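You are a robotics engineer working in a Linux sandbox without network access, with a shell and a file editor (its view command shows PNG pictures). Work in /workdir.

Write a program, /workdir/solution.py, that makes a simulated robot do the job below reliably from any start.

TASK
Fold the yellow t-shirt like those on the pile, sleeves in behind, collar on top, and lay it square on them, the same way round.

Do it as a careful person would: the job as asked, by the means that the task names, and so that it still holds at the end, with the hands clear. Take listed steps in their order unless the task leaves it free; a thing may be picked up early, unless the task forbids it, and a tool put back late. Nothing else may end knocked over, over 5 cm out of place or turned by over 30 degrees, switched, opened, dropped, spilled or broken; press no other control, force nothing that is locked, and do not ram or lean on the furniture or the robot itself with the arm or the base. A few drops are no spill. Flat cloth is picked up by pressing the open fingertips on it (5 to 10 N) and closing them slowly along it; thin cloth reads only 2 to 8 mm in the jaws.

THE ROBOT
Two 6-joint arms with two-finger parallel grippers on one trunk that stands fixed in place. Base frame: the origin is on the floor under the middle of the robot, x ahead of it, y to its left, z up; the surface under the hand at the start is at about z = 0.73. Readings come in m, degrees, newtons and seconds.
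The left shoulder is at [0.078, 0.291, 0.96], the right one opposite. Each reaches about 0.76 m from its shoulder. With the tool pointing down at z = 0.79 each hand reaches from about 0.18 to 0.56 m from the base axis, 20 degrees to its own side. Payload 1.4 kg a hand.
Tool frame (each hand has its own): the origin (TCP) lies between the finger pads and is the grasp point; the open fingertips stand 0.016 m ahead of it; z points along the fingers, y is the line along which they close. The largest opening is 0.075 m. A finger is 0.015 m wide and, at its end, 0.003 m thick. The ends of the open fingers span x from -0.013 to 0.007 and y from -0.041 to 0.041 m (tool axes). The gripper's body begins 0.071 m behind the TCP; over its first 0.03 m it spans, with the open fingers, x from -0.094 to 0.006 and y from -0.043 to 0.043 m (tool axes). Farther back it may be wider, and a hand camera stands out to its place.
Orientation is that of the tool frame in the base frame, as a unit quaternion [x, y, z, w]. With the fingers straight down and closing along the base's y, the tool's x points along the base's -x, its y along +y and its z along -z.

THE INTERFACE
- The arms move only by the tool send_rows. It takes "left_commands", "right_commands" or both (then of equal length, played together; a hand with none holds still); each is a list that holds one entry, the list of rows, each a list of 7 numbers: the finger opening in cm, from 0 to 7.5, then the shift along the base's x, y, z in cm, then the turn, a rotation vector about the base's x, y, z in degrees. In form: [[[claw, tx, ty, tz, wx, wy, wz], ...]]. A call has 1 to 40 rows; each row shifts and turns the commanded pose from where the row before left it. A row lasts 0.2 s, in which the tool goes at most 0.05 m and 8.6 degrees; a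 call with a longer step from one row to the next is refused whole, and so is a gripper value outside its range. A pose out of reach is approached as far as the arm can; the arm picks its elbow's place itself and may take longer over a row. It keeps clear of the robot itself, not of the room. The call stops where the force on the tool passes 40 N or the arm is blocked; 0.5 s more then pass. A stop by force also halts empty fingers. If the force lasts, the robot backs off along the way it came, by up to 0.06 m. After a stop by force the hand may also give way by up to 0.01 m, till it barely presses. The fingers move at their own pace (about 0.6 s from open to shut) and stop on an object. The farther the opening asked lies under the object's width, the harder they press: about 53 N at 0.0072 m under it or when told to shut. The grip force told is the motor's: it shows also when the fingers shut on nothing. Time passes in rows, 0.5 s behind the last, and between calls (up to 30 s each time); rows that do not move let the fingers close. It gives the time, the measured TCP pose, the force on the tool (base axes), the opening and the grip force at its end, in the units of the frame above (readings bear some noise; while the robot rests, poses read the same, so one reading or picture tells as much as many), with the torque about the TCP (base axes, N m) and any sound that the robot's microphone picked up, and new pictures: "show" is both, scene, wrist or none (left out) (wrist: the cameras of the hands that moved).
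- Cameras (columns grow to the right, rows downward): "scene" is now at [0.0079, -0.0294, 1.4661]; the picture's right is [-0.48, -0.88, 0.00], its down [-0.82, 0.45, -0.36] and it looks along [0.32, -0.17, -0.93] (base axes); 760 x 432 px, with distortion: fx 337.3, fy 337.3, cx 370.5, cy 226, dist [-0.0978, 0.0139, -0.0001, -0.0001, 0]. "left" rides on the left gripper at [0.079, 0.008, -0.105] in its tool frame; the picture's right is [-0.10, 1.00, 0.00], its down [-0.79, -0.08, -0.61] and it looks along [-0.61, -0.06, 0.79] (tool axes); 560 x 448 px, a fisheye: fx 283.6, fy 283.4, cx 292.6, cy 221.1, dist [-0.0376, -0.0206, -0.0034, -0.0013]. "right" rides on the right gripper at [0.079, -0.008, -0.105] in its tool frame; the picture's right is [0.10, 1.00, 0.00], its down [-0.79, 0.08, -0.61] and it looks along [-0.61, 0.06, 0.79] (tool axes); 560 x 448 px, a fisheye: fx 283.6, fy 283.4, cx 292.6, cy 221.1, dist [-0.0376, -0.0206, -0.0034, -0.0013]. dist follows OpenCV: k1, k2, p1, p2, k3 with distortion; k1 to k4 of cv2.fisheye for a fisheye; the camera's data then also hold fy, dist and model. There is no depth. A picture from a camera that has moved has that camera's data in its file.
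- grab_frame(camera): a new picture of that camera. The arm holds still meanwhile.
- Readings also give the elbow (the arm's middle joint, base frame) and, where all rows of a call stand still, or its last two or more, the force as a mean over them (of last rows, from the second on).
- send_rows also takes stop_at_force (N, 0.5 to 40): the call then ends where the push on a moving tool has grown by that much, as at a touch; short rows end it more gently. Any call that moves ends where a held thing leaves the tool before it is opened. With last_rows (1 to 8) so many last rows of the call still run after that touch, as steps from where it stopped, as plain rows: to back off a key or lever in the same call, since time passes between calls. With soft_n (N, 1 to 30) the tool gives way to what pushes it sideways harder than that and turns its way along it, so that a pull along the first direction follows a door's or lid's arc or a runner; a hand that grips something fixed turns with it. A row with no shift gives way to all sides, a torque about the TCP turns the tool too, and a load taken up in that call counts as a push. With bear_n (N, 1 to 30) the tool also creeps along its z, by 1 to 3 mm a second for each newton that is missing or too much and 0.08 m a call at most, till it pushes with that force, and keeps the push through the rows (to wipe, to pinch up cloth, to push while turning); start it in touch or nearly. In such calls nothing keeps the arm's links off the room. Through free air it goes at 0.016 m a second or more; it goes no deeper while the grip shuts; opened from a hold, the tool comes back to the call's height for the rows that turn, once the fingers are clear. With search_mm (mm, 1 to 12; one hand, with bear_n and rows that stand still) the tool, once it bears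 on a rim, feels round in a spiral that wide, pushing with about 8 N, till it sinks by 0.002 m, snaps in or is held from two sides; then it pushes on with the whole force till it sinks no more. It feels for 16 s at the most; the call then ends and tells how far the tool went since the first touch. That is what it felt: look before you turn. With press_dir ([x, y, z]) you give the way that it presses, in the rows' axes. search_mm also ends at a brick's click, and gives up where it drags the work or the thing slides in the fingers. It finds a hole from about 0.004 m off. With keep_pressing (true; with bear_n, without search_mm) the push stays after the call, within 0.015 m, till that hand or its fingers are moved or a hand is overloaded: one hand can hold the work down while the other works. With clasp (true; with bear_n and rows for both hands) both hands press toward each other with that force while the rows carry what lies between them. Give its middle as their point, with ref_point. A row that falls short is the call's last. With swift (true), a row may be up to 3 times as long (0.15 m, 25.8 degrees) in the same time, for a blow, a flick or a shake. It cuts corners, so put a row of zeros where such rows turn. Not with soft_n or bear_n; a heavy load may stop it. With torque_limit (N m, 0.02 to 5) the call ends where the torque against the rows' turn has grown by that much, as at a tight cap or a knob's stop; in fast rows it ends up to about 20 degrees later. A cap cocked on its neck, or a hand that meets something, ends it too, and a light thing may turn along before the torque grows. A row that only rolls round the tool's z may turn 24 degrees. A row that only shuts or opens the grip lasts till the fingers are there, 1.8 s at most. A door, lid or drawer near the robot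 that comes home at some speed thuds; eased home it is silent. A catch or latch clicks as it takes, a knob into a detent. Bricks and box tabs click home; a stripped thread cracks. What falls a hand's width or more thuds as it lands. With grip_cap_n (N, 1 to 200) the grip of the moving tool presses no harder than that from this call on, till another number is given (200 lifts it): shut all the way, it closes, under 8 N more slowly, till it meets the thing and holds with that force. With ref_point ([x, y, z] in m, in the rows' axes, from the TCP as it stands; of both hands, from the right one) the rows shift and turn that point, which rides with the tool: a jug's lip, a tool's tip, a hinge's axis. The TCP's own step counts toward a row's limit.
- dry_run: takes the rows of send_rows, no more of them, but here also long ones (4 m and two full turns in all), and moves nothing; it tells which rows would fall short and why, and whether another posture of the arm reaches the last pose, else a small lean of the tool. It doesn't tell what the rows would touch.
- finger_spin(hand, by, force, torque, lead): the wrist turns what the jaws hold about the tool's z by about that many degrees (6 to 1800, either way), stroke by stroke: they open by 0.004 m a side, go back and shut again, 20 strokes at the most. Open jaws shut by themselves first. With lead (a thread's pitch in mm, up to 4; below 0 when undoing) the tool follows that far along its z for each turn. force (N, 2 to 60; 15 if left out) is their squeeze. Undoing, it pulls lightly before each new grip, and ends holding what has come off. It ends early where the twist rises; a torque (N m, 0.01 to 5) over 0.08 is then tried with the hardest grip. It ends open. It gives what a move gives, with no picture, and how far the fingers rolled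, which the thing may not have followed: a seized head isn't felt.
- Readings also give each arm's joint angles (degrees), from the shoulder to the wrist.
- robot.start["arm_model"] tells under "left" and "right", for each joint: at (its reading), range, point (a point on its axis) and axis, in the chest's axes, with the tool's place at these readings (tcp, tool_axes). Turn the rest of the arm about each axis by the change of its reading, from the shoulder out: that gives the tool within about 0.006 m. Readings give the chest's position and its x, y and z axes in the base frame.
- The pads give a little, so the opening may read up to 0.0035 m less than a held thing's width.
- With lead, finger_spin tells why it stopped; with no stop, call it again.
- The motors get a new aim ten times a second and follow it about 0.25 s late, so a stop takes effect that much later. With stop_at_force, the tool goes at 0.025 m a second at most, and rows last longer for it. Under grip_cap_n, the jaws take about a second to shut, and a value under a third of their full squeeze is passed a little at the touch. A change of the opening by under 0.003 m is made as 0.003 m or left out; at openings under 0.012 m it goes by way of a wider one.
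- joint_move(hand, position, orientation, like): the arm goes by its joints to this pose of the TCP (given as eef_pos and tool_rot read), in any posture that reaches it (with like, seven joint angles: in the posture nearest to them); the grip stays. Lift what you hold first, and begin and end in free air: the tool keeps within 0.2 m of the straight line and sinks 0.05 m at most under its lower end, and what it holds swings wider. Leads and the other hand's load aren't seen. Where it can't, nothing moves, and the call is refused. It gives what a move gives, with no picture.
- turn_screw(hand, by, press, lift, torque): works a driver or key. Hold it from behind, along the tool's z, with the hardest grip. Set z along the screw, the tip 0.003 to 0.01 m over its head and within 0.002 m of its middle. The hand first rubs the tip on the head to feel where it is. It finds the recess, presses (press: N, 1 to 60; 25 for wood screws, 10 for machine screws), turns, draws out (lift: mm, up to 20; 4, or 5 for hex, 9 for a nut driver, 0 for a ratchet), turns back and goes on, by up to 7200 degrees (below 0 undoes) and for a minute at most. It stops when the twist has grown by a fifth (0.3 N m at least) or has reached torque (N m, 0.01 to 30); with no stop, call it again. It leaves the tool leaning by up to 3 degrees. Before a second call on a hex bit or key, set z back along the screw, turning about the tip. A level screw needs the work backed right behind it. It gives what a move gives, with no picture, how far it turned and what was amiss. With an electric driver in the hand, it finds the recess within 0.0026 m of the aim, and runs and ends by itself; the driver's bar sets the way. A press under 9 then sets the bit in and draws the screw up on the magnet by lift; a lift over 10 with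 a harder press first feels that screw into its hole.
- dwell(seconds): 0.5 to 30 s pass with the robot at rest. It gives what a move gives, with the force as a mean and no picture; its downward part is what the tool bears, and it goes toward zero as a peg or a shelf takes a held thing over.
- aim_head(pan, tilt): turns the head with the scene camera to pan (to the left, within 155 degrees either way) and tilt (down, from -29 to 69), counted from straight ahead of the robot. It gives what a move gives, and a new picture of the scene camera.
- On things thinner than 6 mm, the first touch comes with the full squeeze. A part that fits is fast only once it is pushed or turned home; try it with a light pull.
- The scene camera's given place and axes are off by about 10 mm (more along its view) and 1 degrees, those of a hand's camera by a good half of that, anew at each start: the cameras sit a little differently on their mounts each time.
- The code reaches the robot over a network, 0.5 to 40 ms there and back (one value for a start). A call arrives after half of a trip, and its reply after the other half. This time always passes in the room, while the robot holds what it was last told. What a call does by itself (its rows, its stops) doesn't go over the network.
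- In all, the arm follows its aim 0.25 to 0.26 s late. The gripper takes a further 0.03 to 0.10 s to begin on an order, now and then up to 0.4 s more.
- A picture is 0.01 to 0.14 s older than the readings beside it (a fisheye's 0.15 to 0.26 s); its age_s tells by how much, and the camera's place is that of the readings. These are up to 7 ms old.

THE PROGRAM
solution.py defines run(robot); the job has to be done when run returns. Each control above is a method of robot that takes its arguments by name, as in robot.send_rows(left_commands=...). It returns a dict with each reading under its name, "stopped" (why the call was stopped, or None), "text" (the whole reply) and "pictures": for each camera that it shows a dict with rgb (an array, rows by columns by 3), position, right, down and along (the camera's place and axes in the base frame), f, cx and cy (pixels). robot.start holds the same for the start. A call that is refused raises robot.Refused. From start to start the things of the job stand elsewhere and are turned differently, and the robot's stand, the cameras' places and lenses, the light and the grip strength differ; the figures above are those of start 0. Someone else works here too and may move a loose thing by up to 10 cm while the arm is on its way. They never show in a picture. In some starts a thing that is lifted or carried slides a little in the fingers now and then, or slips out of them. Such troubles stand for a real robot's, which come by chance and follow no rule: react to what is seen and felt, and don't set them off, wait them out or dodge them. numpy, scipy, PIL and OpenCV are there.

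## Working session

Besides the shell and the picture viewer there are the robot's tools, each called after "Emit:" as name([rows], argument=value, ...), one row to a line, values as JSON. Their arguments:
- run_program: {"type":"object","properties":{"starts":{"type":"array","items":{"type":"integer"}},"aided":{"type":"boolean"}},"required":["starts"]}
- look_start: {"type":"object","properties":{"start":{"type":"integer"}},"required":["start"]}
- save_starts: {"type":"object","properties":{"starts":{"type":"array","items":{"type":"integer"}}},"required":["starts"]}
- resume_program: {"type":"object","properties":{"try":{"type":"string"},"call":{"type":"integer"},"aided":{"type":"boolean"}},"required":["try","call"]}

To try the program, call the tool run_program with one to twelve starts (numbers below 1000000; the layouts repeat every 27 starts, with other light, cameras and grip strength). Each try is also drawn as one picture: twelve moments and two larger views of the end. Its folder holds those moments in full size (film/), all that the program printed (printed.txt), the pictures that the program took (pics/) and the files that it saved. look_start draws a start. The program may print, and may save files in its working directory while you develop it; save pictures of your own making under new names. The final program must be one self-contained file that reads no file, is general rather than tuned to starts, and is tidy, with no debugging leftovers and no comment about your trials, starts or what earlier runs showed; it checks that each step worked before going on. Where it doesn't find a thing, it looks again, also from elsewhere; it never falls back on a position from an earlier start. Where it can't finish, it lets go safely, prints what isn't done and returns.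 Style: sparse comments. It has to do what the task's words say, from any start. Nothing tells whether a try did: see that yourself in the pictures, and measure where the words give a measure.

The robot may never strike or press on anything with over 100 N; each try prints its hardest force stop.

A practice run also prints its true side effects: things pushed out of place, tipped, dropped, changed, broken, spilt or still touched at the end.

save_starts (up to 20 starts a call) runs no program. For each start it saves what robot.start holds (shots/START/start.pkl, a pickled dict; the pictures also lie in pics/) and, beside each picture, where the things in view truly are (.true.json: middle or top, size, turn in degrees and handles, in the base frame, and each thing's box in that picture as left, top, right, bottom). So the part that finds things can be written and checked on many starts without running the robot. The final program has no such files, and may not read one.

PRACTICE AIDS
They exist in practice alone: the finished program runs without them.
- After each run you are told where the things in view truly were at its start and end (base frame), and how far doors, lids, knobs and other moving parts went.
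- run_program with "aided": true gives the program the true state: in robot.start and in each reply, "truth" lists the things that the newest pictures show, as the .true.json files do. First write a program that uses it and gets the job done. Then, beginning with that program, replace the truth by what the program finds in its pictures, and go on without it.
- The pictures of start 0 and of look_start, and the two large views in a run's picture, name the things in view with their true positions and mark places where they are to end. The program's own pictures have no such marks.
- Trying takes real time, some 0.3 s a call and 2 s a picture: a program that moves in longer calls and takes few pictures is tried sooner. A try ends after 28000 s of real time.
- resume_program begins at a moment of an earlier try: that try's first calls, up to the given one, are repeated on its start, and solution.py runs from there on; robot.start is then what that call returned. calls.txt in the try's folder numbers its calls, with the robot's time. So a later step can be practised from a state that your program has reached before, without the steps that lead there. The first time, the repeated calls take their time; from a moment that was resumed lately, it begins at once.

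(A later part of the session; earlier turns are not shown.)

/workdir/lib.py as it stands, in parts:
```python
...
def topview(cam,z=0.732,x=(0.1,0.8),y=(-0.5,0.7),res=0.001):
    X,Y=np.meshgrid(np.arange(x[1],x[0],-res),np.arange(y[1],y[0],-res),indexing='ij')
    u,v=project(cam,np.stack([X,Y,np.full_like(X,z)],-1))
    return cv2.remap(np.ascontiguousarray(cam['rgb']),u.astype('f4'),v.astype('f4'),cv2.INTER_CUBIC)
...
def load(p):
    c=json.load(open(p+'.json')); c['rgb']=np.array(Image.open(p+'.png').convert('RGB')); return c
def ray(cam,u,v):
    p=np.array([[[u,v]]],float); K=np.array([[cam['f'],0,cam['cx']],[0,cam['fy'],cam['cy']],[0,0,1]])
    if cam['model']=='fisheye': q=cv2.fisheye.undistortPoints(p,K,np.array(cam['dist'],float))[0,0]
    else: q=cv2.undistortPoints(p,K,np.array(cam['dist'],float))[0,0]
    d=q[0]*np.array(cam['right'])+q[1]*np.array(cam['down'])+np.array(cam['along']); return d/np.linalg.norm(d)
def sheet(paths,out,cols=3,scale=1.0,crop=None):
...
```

View /workdir/v/a.png

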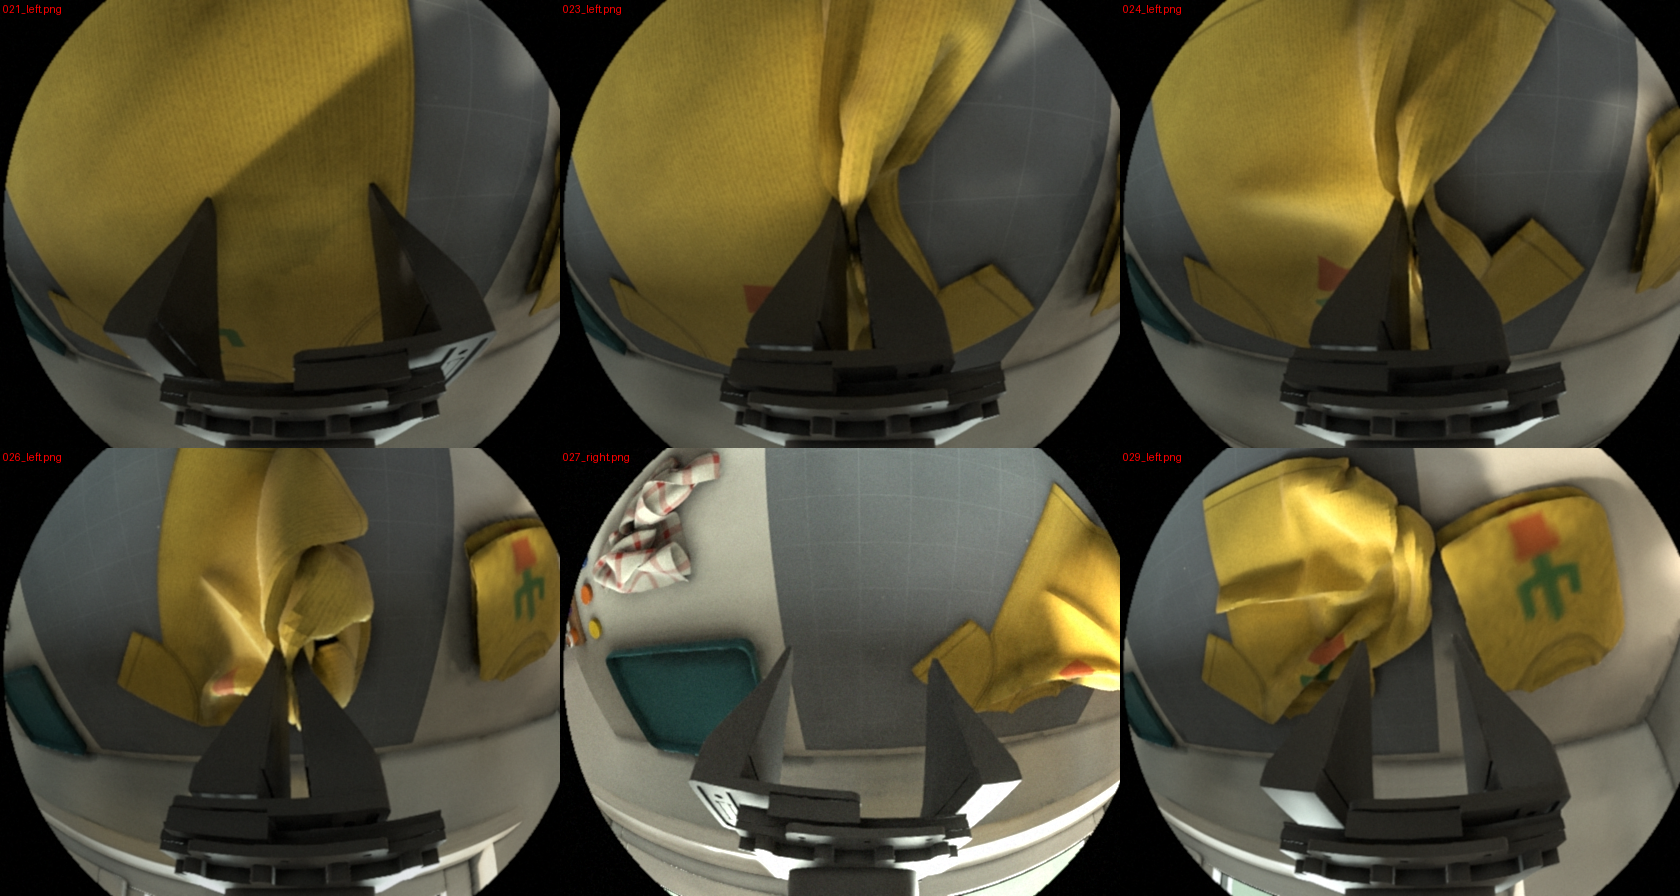

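View /workdir/v/b.png

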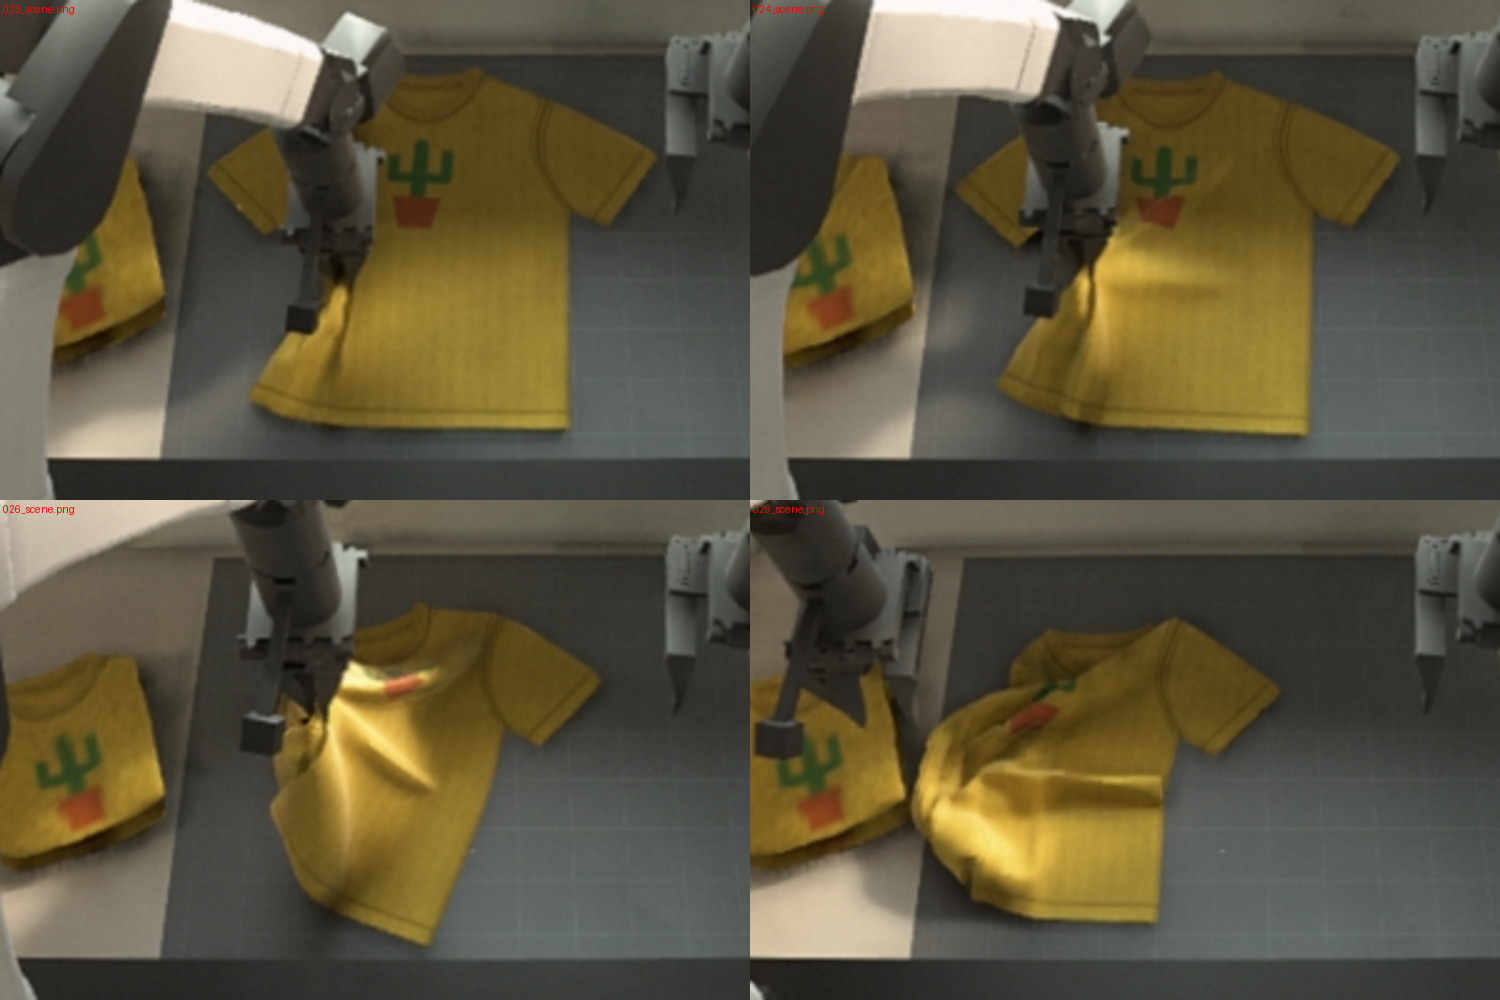

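```bash
cd /workdir; python3 -c "
from lib import *
d='runs/004_start8/pics/'
Image.open(d+'002_scene.png').crop((130,20,630,330)).resize((1500,930),Image.BICUBIC).save('v/a.png')
sheet([d+n+'.png' for n in ['008_left','008_right']],'v/b.png',2,1.7)
"
```

```text
(no output)
```

View /workdir/v/a.png

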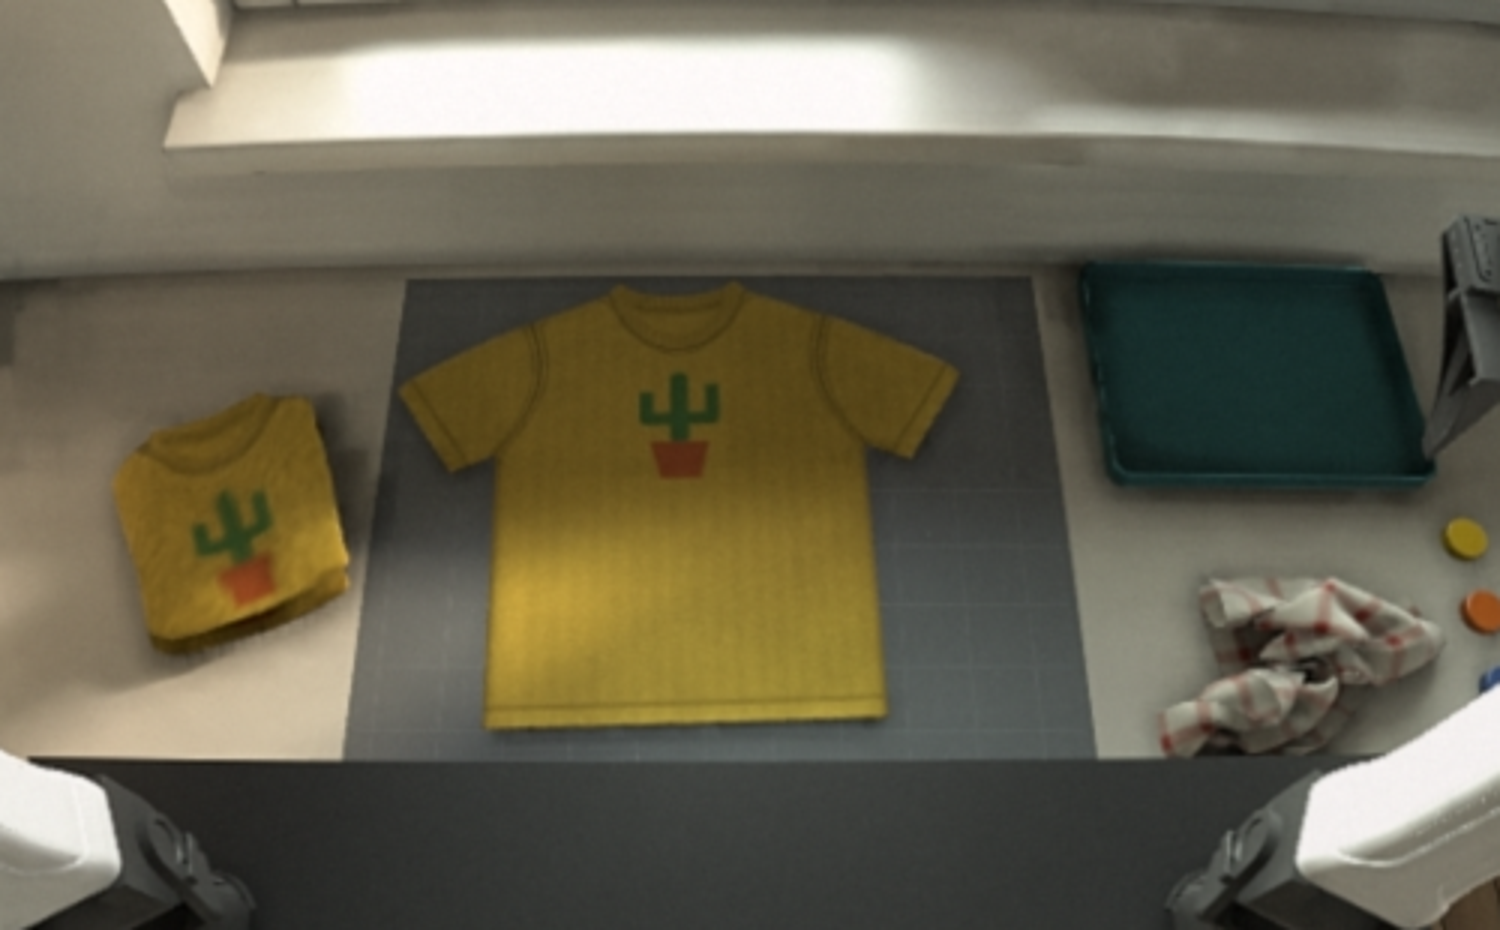

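View /workdir/v/b.png

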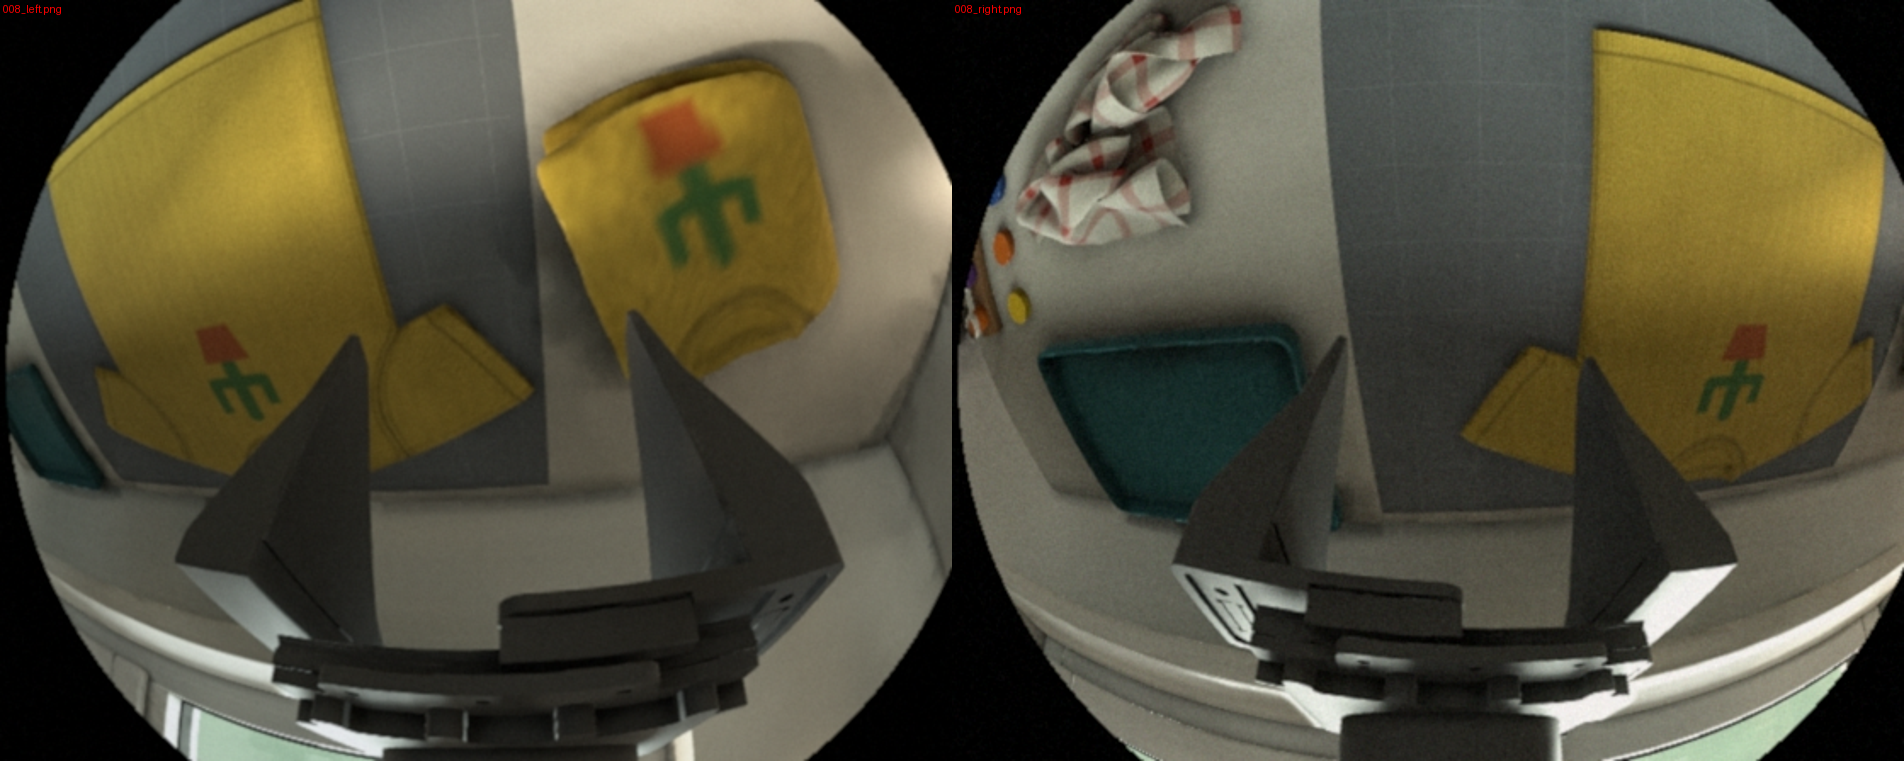

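```bash
cd /workdir; python3 -c "
from lib import *
S=load('runs/004_start8/pics/002_scene'); p=np.array(S['position'])
def on(u,v,ax,val):
    d=ray(S,130+(u+.5)/3-.5,20+(v+.5)/3-.5); return (p+d*(val-p[ax])/d[ax]).round(3)
for n,u,v in [('hemL',486,729),('hemR',886,717),('slL',400,390),('slL2',451,471),('pitL',497,455),('slR',959,373),('slR2',909,458),('pitR',864,441),('colL',620,286),('colR',738,283),('neck',680,295),('shL',533,323),('shR',822,313),('matL',408,280),('matR',1031,277),('wall',700,268),('wallL',200,272),('pot',680,477),('cact',679,373)]: print(n,on(u,v,2,0.732))
w=on(200,272,2,0.73)[0]
a=on(180,95,0,w);print('sill at wall',a, 'front',on(165,148,2,a[2]),on(700,131,2,a[2]))
f=on(165,148,2,a[2])[0]; print('low',on(168,178,0,f))
print('plate',on(700,760,2,0.87),on(700,760,2,0.73))
"
python3 -c "
from lib import *
Image.open('runs/004_start8/pics/021_left.png').resize((1400,1120),Image.BICUBIC).save('v/a.png')
Image.open('runs/004_start8/pics/026_left.png').crop((100,0,450,320)).resize((1400,1280),Image.BICUBIC).save('v/b.png')"

```

```text
hemL [0.213 0.174 0.732]
hemR [ 0.222 -0.12   0.732]
slL [0.507 0.273 0.732]
slL2 [0.428 0.221 0.732]
pitL [0.443 0.184 0.732]
slR [ 0.523 -0.2    0.732]
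slR2 [ 0.44  -0.152  0.732]
pitR [ 0.456 -0.116  0.732]
colL [0.613 0.09  0.732]
colR [ 0.616 -0.013  0.732]
neck [0.603 0.038 0.732]
shL [0.574 0.164 0.732]
shR [ 0.584 -0.086  0.732]
matL [0.623 0.281 0.732]
matR [ 0.627 -0.275  0.732]
wall [0.633 0.02  0.732]
wallL [0.638 0.477 0.732]
pot [0.422 0.034 0.732]
cact [0.522 0.037 0.732]
sill at wall [0.64  0.403 0.928] front [0.587 0.402 0.928] [0.59  0.016 0.928]
low [0.587 0.414 0.899]
plate [0.157 0.013 0.87 ] [0.19  0.016 0.73 ]
```

View /workdir/v/b.png

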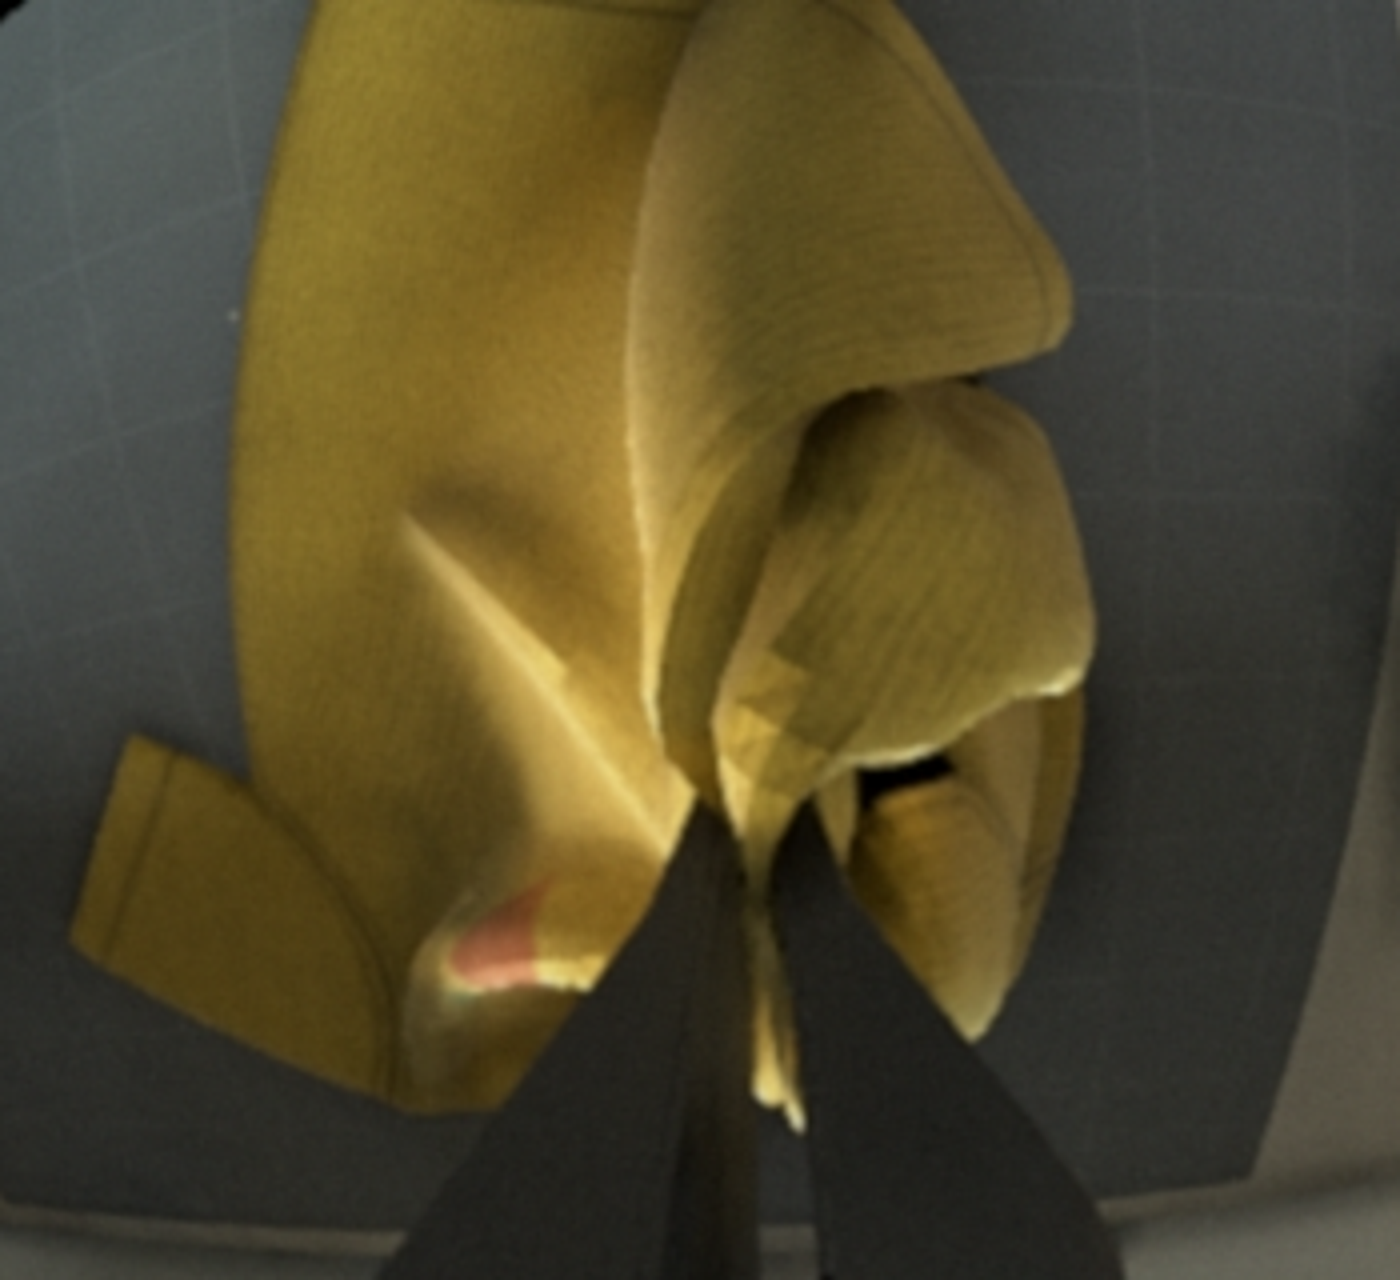

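```bash
cd /workdir; python3 -c "
from lib import *
W=Image.new('RGB',(6*330,5*210))
for s in range(27):
    c=load(f'shots/{s}/pics/000_scene')
    x=(0.1,0.8);y=(-0.45,0.65);r=1.1/330
    im=topview(c,x=x,y=y,res=r); im=np.clip((im/255.)**0.7*255,0,255).astype('u1')
    for gx in (0.2,0.64,0.69,0.74): im[int((0.8-gx)/r),::4]=(255,0,0)
    cv2.putText(im,str(s),(3,14),0,0.5,(255,0,255))
    W.paste(Image.fromarray(im),(s%6*330,s//6*210))
W.save('v/a.png')
L=load('runs/004_start8/pics/021_left')
import json
c=dict(L); c.update(position=[0.079,0.008,-0.105],right=[-0.10,1,0],down=[-0.79,-0.08,-0.61],along=[-0.61,-0.06,0.79])
for u,v,y in [(209,198,-0.039),(373,183,0.039)]:
    d=ray(c,u,v); p=np.array(c['position']); print(p+d*(0.016-p[2])/d[2], p+d*(y-p[1])/d[1])
"
```

```text
[ 0.00528142 -0.04358777  0.016     ] [ 0.01183732 -0.039       0.0052393 ]
[0.00584109 0.04195522 0.016     ] [0.01220831 0.039      0.00546903]
```

View /workdir/v/a.png

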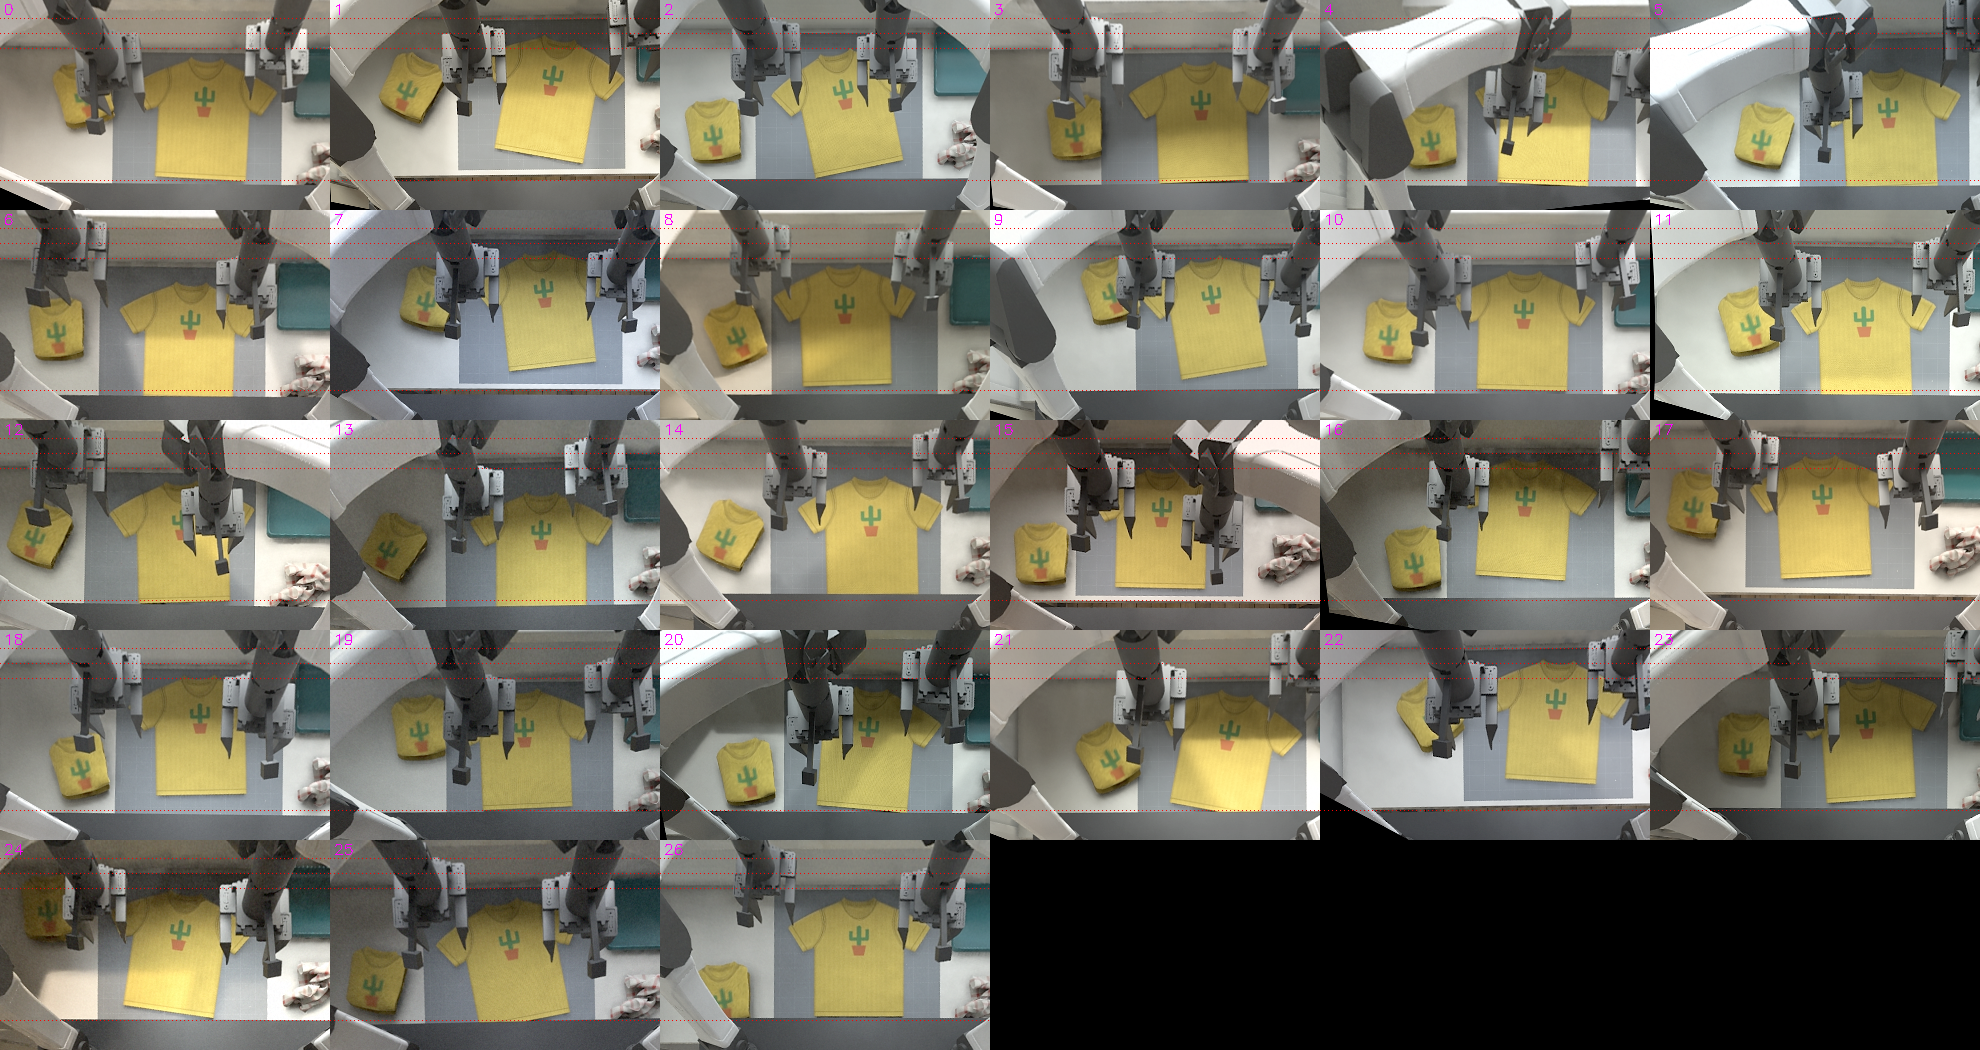

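```bash
cd /workdir; cat > base.py <<'EOF'
import time
import numpy as np
from scipy.spatial.transform import Rotation as Rot
A = np.array
DOWN = Rot.from_quat([0, 1, 0, 0])
TIP = A([0.004, 0, 0.016])
TABLE = 0.73

def ori(yaw=0, tilt=0, lean=0):
    """tilt>0: fingers point ahead (along yaw). lean>0: fingers point to the left of it."""
    return Rot.from_euler('z', yaw, degrees=True) * Rot.from_euler('x', lean, degrees=True) * Rot.from_euler('y', -tilt, degrees=True) * DOWN

class Bot:
    def __init__(s, robot):
        s.r = robot; s.last = robot.start; s.t0 = time.time()
        s.claw = {h: (7.5 if s.last[h + '_finger_gap'] > 0.07 else 0 if s.last[h + '_finger_force'] > 5 else round(100 * s.last[h + '_finger_gap'], 1)) for h in ('left', 'right')}
        s.cmd = {h: s.pose(h) for h in s.claw}
    def pose(s, h):
        R = Rot.from_quat(s.last[h + '_tool_rot'])
        return A(s.last[h + '_eef_pos']) + R.apply(TIP), R
    def build(s, way, step=0.04, turn=8.0):
        """way: list of {hand: (tip, R, claw), 'n': rows}"""
        hands = [h for h in s.claw if any(h in w for w in way)]
        cur = {h: (*s.cmd[h], s.claw[h]) for h in hands}; rows = {h: [] for h in hands}
        for w in way:
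            tg = {}
            for h in hands:
                t = list(w.get(h, ())) + [None] * 3
                tg[h] = tuple(c if v is None else v for c, v in zip(cur[h], t))
            n = w.get('n', 1)
            for h in hands:
                n = max(n, int(np.ceil(np.linalg.norm(tg[h][0] - cur[h][0]) / w.get('step', step) - 1e-6)), int(np.ceil(np.degrees((tg[h][1] * cur[h][1].inv()).magnitude()) / turn - 1e-6)))
            for h in hands:
                p0, R0, c0 = cur[h]; p1, R1, c1 = tg[h]; rv = (R1 * R0.inv()).as_rotvec()
                prev = p0 - R0.apply(TIP)
                for i in range(1, n + 1):
                    f = i / n; R = Rot.from_rotvec(rv * f) * R0; p = p0 + (p1 - p0) * f - R.apply(TIP)
                    rows[h].append([float(v) for v in (c0 + (c1 - c0) * f, *((p - prev) * 100), *np.degrees(rv / n))]); prev = p
                cur[h] = tg[h]
        return rows, cur
    def dry(s, way):
        rows, _ = s.build(way, 0.08, 20)
        return s.r.dry_run(**{h + '_commands': [v] for h, v in rows.items()})['text']
    def go(s, way, tag='', show=None, **k):
        rows, cur = s.build(way); n = len(next(iter(rows.values())))
        for i in range(0, n, 40):
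            kk = dict(k)
            if show and i + 40 >= n: kk['show'] = show
            s.last = s.r.send_rows(**{h + '_commands': [v[i:i + 40]] for h, v in rows.items()}, **kk)
            if s.last['stopped']: break
        L = s.last
        print('%s: real %.0f t %.1f rows %d' % (tag, time.time() - s.t0, L['time'], n), L['stopped'])
        for h in rows:
            s.cmd[h] = cur[h][:2]; s.claw[h] = cur[h][2]
            p, R = s.pose(h)
            print('    %-5s' % h, p.round(4), 'err', ((p - s.cmd[h][0]) * 1000).round(1), (R * s.cmd[h][1].inv()).as_rotvec(degrees=True).round(1), 'F', L[h + '_wrist_force'], 'gap', L[h + '_finger_gap'], L[h + '_finger_force'], L[h + '_joint angles'])
            if L['stopped']: s.cmd[h] = s.pose(h)
        for line in L['text'].split('\n'):
            if line.split(':')[0].split('_')[0] not in ('time', 'left', 'right', 'chest position', 'chest axes', 'head pan, tilt') and 'joints allow' not in line and 'pictures' not in line: print('    !', line[:300])
        return L
    def shirt(s):
        for t in s.last.get('truth', []):
            if t['name'] == 'yellow t-shirt': return t
EOF
cat > exp.py <<'EOF'
def run(robot):
    b = Bot(robot)
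    b.go([{'left': (A([0.35, 0.25, 0.92]), ori()), 'right': (A([0.35, -0.25, 0.92]), ori())}])
    for far in ('left', 'right'):
        near = 'right' if far == 'left' else 'left'; sg = 1 if far == 'left' else -1
        for y in (-0.2, -0.1, 0, 0.1, 0.2):
            for x0, tn, tf in [(0.20, -12, 25), (0.24, -12, 35), (0.30, 0, 40)]:
                res = []
                for dz, dy in [(0, 0), (0.16, 0)]:
                    t = b.dry([{far: (A([0.45, y + sg * 0.15, 0.85]), ori(0, tf)), near: (A([0.3, y - sg * 0.2, 0.85]), ori(0, tn))},
                       {far: (A([x0 + 0.34, y + dy, 0.73 + dz]), ori(0, tf)), near: (A([x0, y + dy, 0.73 + dz]), ori(0, tn))}])
                    res.append(t.replace('\n', ' | '))
                print(far, 'far y', y, x0, '\n    ' + '\n    '.join(res))
    b.go([{'left': (A([0.45, 0.2, 0.85]), ori(0, 30)), 'right': (A([0.3, -0.2, 0.85]), ori(0, -12))}, {'left': (A([0.54, 0, 0.78]), ori(0, 30)), 'right': (A([0.21, 0, 0.78]), ori(0, -12))}], show='both')
    robot.aim_head(pan=0, tilt=60)
EOF
cat base.py exp.py > solution.py
```

```text
(no output)
```

Emit:
run_program(starts=[8], aided=true)

```text
start 8: the program ran to its end; ended at 7 s after 63 calls; force stops 0; side effects: none; picture: runs/005_start8/film.png
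truly, at the start (base frame, m): yellow t-shirt middle [0.425, 0.026, 0.732], its own corners (two of the hem, then the upper outer ends) [[0.216, 0.171, 0.732], [0.224, -0.13, 0.732], [0.532, -0.201, 0.733], [0.519, 0.259, 0.733]], the middle of its top edge [0.605, 0.031, 0.732], 100% lying open; folded yellow t-shirt middle [0.388, 0.383, 0.76], turned -67.0 degrees; folded yellow t-shirt middle [0.38, 0.389, 0.74], turned -70.0 degrees; checked towel middle [0.256, -0.441, 0.752], its own corners [[0.225, -0.335, 0.731], [0.184, -0.404, 0.731], [0.321, -0.559, 0.731], [0.336, -0.385, 0.737]], 22% lying open; teal tray middle [0.522, -0.46, 0.742], turned -90.0 degrees
truly, at the end (base frame, m): yellow t-shirt middle [0.425, 0.026, 0.732], its own corners (two of the hem, then the upper outer ends) [[0.216, 0.171, 0.732], [0.224, -0.13, 0.732], [0.532, -0.201, 0.733], [0.519, 0.259, 0.733]], the middle of its top edge [0.605, 0.031, 0.732], 100% lying open; folded yellow t-shirt middle [0.388, 0.383, 0.76], turned -67.0 degrees; folded yellow t-shirt middle [0.38, 0.389, 0.74], turned -70.0 degrees; checked towel middle [0.256, -0.441, 0.752], its own corners [[0.225, -0.335, 0.731], [0.184, -0.404, 0.731], [0.321, -0.559, 0.731], [0.336, -0.385, 0.737]], 22% lying open
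, -21.0, 9.0] degrees about the base axes)
right far y 0.1 0.24 
    right hand would fall short: row 7 (row 7: the arm is stretched; short by 0.042 m and 0.0 degrees; no clear posture reaches the last pose from here; it does with the tool turned by [17.0, -21.0, 12.0] degrees about the base axes)
    right hand would fall short: row 6 (row 6: the arm can't take that pose from this posture; short by 0.062 m and 0.0 degrees; no clear posture reaches the last pose from here; it does with the tool turned by [17.0, -21.0, 12.0] degrees about the base axes)
right far y 0.1 0.3 
    right hand would fall short: row 6, 7 (row 6: the arm is stretched; short by 0.006 m and 0.0 degrees; no clear posture reaches the last pose from here)
    left hand would fall short: row 7 (row 7: the arm would meet the other arm; short by 0.011 m and 0.0 degrees; another posture of the arm reaches the last pose) | right hand would fall short: row 6, 7 (row 6: the arm is stretched; short by 0.026 m and 0.0 degrees; no clear posture reaches the last pose from here)
right far y 0.2 0.2 
    right hand would fall short: row 7, 8, 9 (row 7: the arm can't take that pose from this posture; short by 0.047 m and 0.0 degrees; no clear posture reaches the last pose from here)
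    right hand would fall short: row 6, 7, 8 (row 6: the arm can't take that pose from this posture; short by 0.022 m and 0.0 degrees; no clear posture reaches the last pose from here)
right far y 0.2 0.24 
    right hand would fall short: row 7, 8, 9 (row 7: the arm is stretched; short by 0.018 m and 0.0 degrees; no clear posture reaches the last pose from here)
    right hand would fall short: row 7, 8 (row 7: the arm can't take that pose from this posture; short by 0.065 m and 0.0 degrees; no clear posture reaches the last pose from here)
right far y 0.2 0.3 
    right hand would fall short: row 7, 8, 9 (row 7: the arm is stretched; short by 0.021 m and 0.0 degrees; no clear posture reaches the last pose from here)
    right hand would fall short: row 7, 8, 9 (row 7: the arm can't take that pose from this posture; short by 0.034 m and 0.0 degrees; no clear posture reaches the last pose from here)
: real 33 t 6.0 rows 10 None
    left  [0.54   0.0028 0.7863] err [-0.   2.8  6.3] [-0.7 -0.1 -0.2] F [-2.9, 1.7, 0.4] gap 0.075 0.1 [34.5, 58.5, 0.0, 59.7, 35.9, 106.0, 30.8]
    right [ 0.2098 -0.0041  0.7823] err [-0.2 -4.1  2.3] [-0.3 -0.1  0. ] F [-2.1, -3.2, 1.4] gap 0.075 0.1 [51.7, 37.7, 0.0, 101.1, 48.9, 80.9, 51.2]
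```

```bash
cd /workdir; d=$(ls -d runs/* | tail -1); echo $d; sed -e 's/every row is in reach/OK/; s/ hand would fall short//g; s/; no clear posture reaches the last pose from here//g; s/ degrees about the base axes//g; s/(1 is at the shoulder)//g; s/the arm would meet/meet/g' $d/printed.txt | cut -c1-260; ls $d/pics
```

```text
runs/005_start8
: real 2 t 1.2 rows 3 None
    left  [0.3502 0.2476 0.9192] err [ 0.2 -2.4 -0.8] [-0.2  0.7 -0.1] F [4.3, -1.0, 1.6] gap 0.075 0.0 [8.7, 16.7, 0.0, 95.7, 68.2, 89.7, 8.6]
    right [ 0.3505 -0.2474  0.9188] err [ 0.5  2.6 -1.2] [0.1 0.6 0.1] F [3.9, 1.4, 0.9] gap 0.075 0.1 [8.8, 16.7, 0.0, 95.8, 68.1, 89.8, 8.6]
left far y -0.2 0.2 
    left: row 7, 8, 9 (row 7: the arm can't take that pose from this posture; short by 0.046 m and 0.0 degrees)
    left: row 6, 7, 8 (row 6: the arm can't take that pose from this posture; short by 0.022 m and 0.0 degrees)
left far y -0.2 0.24 
    left: row 7, 8, 9 (row 7: the arm is stretched; short by 0.017 m and 0.0 degrees)
    left: row 7, 8 (row 7: the arm can't take that pose from this posture; short by 0.065 m and 0.0 degrees)
left far y -0.2 0.3 
    left: row 7, 8, 9 (row 7: the arm is stretched; short by 0.02 m and 0.0 degrees)
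    left: row 7, 8, 9 (row 7: the arm can't take that pose from this posture; short by 0.034 m and 0.0 degrees)
left far y -0.1 0.2 
    left: row 7 (row 7: the arm can't take that pose from this posture; short by 0.052 m and 0.0 degrees; it does with the tool turned by [0.0, -30.0, 0.0])
    left: row 5, 6 (row 5: the arm can't take that pose from this posture; short by 0.012 m and 0.0 degrees; it does with the tool turned by [-19.0, -21.0, -9.0])
left far y -0.1 0.24 
    left: row 7 (row 7: the arm is stretched; short by 0.043 m and 0.0 degrees; it does with the tool turned by [-17.0, -21.0, -12.0])
    left: row 6 (row 6: the arm can't take that pose from this posture; short by 0.062 m and 0.0 degrees; it does with the tool turned by [-17.0, -21.0, -12.0])
left far y -0.1 0.3 
    left: row 6, 7 (row 6: the arm is stretched; short by 0.005 m and 0.0 degrees)
    left: row 6, 7 (row 6: the arm is stretched; short by 0.025 m and 0.0 degrees) | right: row 7 (row 7: meet the other arm; short by 0.012 m and 0.0 degrees; another posture of the arm reaches the last pose)
left far y 0 0.2 
    OK
    left: row 5 (row 5: the arm can't take that pose from this posture; short by 0.009 m and 0.0 degrees; it does with the tool turned by [-14.0, 0.0, -6.0])
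left far y 0 0.24 
    OK
    OK
left far y 0 0.3 
    left: row 6 (row 6: the arm is stretched; short by 0.004 m and 0.0 degrees; it does with the tool turned by [-8.0, -11.0, -7.0])
    left: row 6 (row 6: the arm is stretched; short by 0.029 m and 0.0 degrees; it does with the tool turned by [0.0, -30.0, 0.0]) | right: row 6 (row 6: meet the other arm; short by 0.016 m and 0.0 degrees; another posture of the arm reaches the last pose)
left far y 0.1 0.2 
    OK
    OK
left far y 0.1 0.24 
    OK
    right: row 6 (row 6: meet the other arm; short by 0.006 m and 0.0 degrees; another posture of the arm reaches the last pose)
left far y 0.1 0.3 
    OK
    left: row 7 (row 7: meet the other arm; short by 0.011 m and 0.0 degrees; another posture of the arm reaches the last pose) | right: row 7 (row 7: meet the other arm; short by 0.015 m and 0.0 degrees; another posture of the arm reaches the last pose)
left far y 0.2 0.2 
    right: row 8 (row 8: joint 4 at its end ; short by 0.035 m and 0.0 degrees; it does with the tool turned by [21.0, 21.0, -4.0])
    right: row 6, 7 (row 6: joint 4 at its end ; short by 0.02 m and 0.0 degrees; it does with the tool turned by [29.0, 0.0, -6.0])
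left far y 0.2 0.24 
    right: row 7, 8 (row 7: joint 4 at its end ; short by 0.006 m and 0.0 degrees; it does with the tool turned by [29.0, 0.0, -6.0])
    right: row 6, 7 (row 6: joint 4 at its end ; short by 0.042 m and 0.0 degrees; it does with the tool turned by [29.0, 0.0, -6.0])
left far y 0.2 0.3 
    right: row 8 (row 8: the arm can't take that pose from this posture; short by 0.059 m and 0.0 degrees; it does with the tool turned by [30.0, 0.0, 0.0])
    right: row 7, 8 (row 7: joint 4 at its end ; short by 0.036 m and 0.0 degrees; it does with the tool turned by [30.0, 0.0, 0.0])
right far y -0.2 0.2 
    left: row 8 (row 8: joint 4 at its end ; short by 0.035 m and 0.0 degrees; it does with the tool turned by [-21.0, 21.0, 4.0])
    left: row 6, 7 (row 6: joint 4 at its end ; short by 0.02 m and 0.0 degrees; it does with the tool turned by [-29.0, 0.0, 6.0])
right far y -0.2 0.24 
    left: row 7, 8 (row 7: joint 4 at its end ; short by 0.003 m and 0.0 degrees; it does with the tool turned by [-29.0, 0.0, 6.0])
    left: row 6, 7 (row 6: joint 4 at its end ; short by 0.042 m and 0.0 degrees; it does with the tool turned by [-29.0, 0.0, 6.0])
right far y -0.2 0.3 
    left: row 8 (row 8: the arm can't take that pose from this posture; short by 0.058 m and 0.0 degrees; it does with the tool turned by [-30.0, 0.0, 0.0])
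    left: row 7, 8 (row 7: joint 4 at its end ; short by 0.036 m and 0.0 degrees; it does with the tool turned by [-30.0, 0.0, 0.0])
right far y -0.1 0.2 
    OK
    OK
right far y -0.1 0.24 
    OK
    left: row 6 (row 6: meet the other arm; short by 0.006 m and 0.0 degrees; another posture of the arm reaches the last pose)
right far y -0.1 0.3 
    OK
    left: row 7 (row 7: meet the other arm; short by 0.016 m and 0.0 degrees; another posture of the arm reaches the last pose) | right: row 7 (row 7: meet the other arm; short by 0.01 m and 0.0 degrees; another posture of the arm reaches the last pose)
right far y 0 0.2 
    OK
    right: row 5 (row 5: the arm can't take that pose from this posture; short by 0.009 m and 0.0 degrees; it does with the tool turned by [14.0, 0.0, 6.0])
right far y 0 0.24 
    OK
    left: row 5 (row 5: meet the other arm; short by 0.004 m and 0.0 degrees; another posture of the arm reaches the last pose)
right far y 0 0.3 
    right: row 6 (row 6: the arm is stretched; short by 0.004 m and 0.0 degrees; it does with the tool turned by [8.0, -11.0, 7.0])
    left: row 6 (row 6: meet the other arm; short by 0.019 m and 0.0 degrees; another posture of the arm reaches the last pose) | right: row 6 (row 6: the arm is stretched; short by 0.028 m and 0.0 degrees; it does with the tool turned by [16.0, -21.0, 14.0])
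right far y 0.1 0.2 
    right: row 7 (row 7: the arm can't take that pose from this posture; short by 0.053 m and 0.0 degrees; it does with the tool turned by [19.0, -21.0, 9.0])
    right: row 5, 6 (row 5: the arm can't take that pose from this posture; short by 0.012 m and 0.0 degrees; it does with the tool turned by [19.0, -21.0, 9.0])
right far y 0.1 0.24 
    right: row 7 (row 7: the arm is stretched; short by 0.042 m and 0.0 degrees; it does with the tool turned by [17.0, -21.0, 12.0])
    right: row 6 (row 6: the arm can't take that pose from this posture; short by 0.062 m and 0.0 degrees; it does with the tool turned by [17.0, -21.0, 12.0])
right far y 0.1 0.3 
    right: row 6, 7 (row 6: the arm is stretched; short by 0.006 m and 0.0 degrees)
    left: row 7 (row 7: meet the other arm; short by 0.011 m and 0.0 degrees; another posture of the arm reaches the last pose) | right: row 6, 7 (row 6: the arm is stretched; short by 0.026 m and 0.0 degrees)
right far y 0.2 0.2 
    right: row 7, 8, 9 (row 7: the arm can't take that pose from this posture; short by 0.047 m and 0.0 degrees)
    right: row 6, 7, 8 (row 6: the arm can't take that pose from this posture; short by 0.022 m and 0.0 degrees)
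right far y 0.2 0.24 
    right: row 7, 8, 9 (row 7: the arm is stretched; short by 0.018 m and 0.0 degrees)
    right: row 7, 8 (row 7: the arm can't take that pose from this posture; short by 0.065 m and 0.0 degrees)
right far y 0.2 0.3 
    right: row 7, 8, 9 (row 7: the arm is stretched; short by 0.021 m and 0.0 degrees)
    right: row 7, 8, 9 (row 7: the arm can't take that pose from this posture; short by 0.034 m and 0.0 degrees)
: real 33 t 6.0 rows 10 None
    left  [0.54   0.0028 0.7863] err [-0.   2.8  6.3] [-0.7 -0.1 -0.2] F [-2.9, 1.7, 0.4] gap 0.075 0.1 [34.5, 58.5, 0.0, 59.7, 35.9, 106.0, 30.8]
    right [ 0.2098 -0.0041  0.7823] err [-0.2 -4.1  2.3] [-0.3 -0.1  0. ] F [-2.1, -3.2, 1.4] gap 0.075 0.1 [51.7, 37.7, 0.0, 101.1, 48.9, 80.9, 51.2]
000_left.json
000_left.png
000_right.json
000_right.png
000_scene.json
000_scene.png
062_left.json
062_left.png
062_right.json
062_right.png
062_scene.json
062_scene.png
063_scene.json
063_scene.png
```

```bash
cd /workdir; python3 -c "
from lib import *
d='runs/005_start8/pics/'
sheet([d+n+'.png' for n in ['063_scene']],'v/a.png',1,2)"
```

```text
(no output)
```

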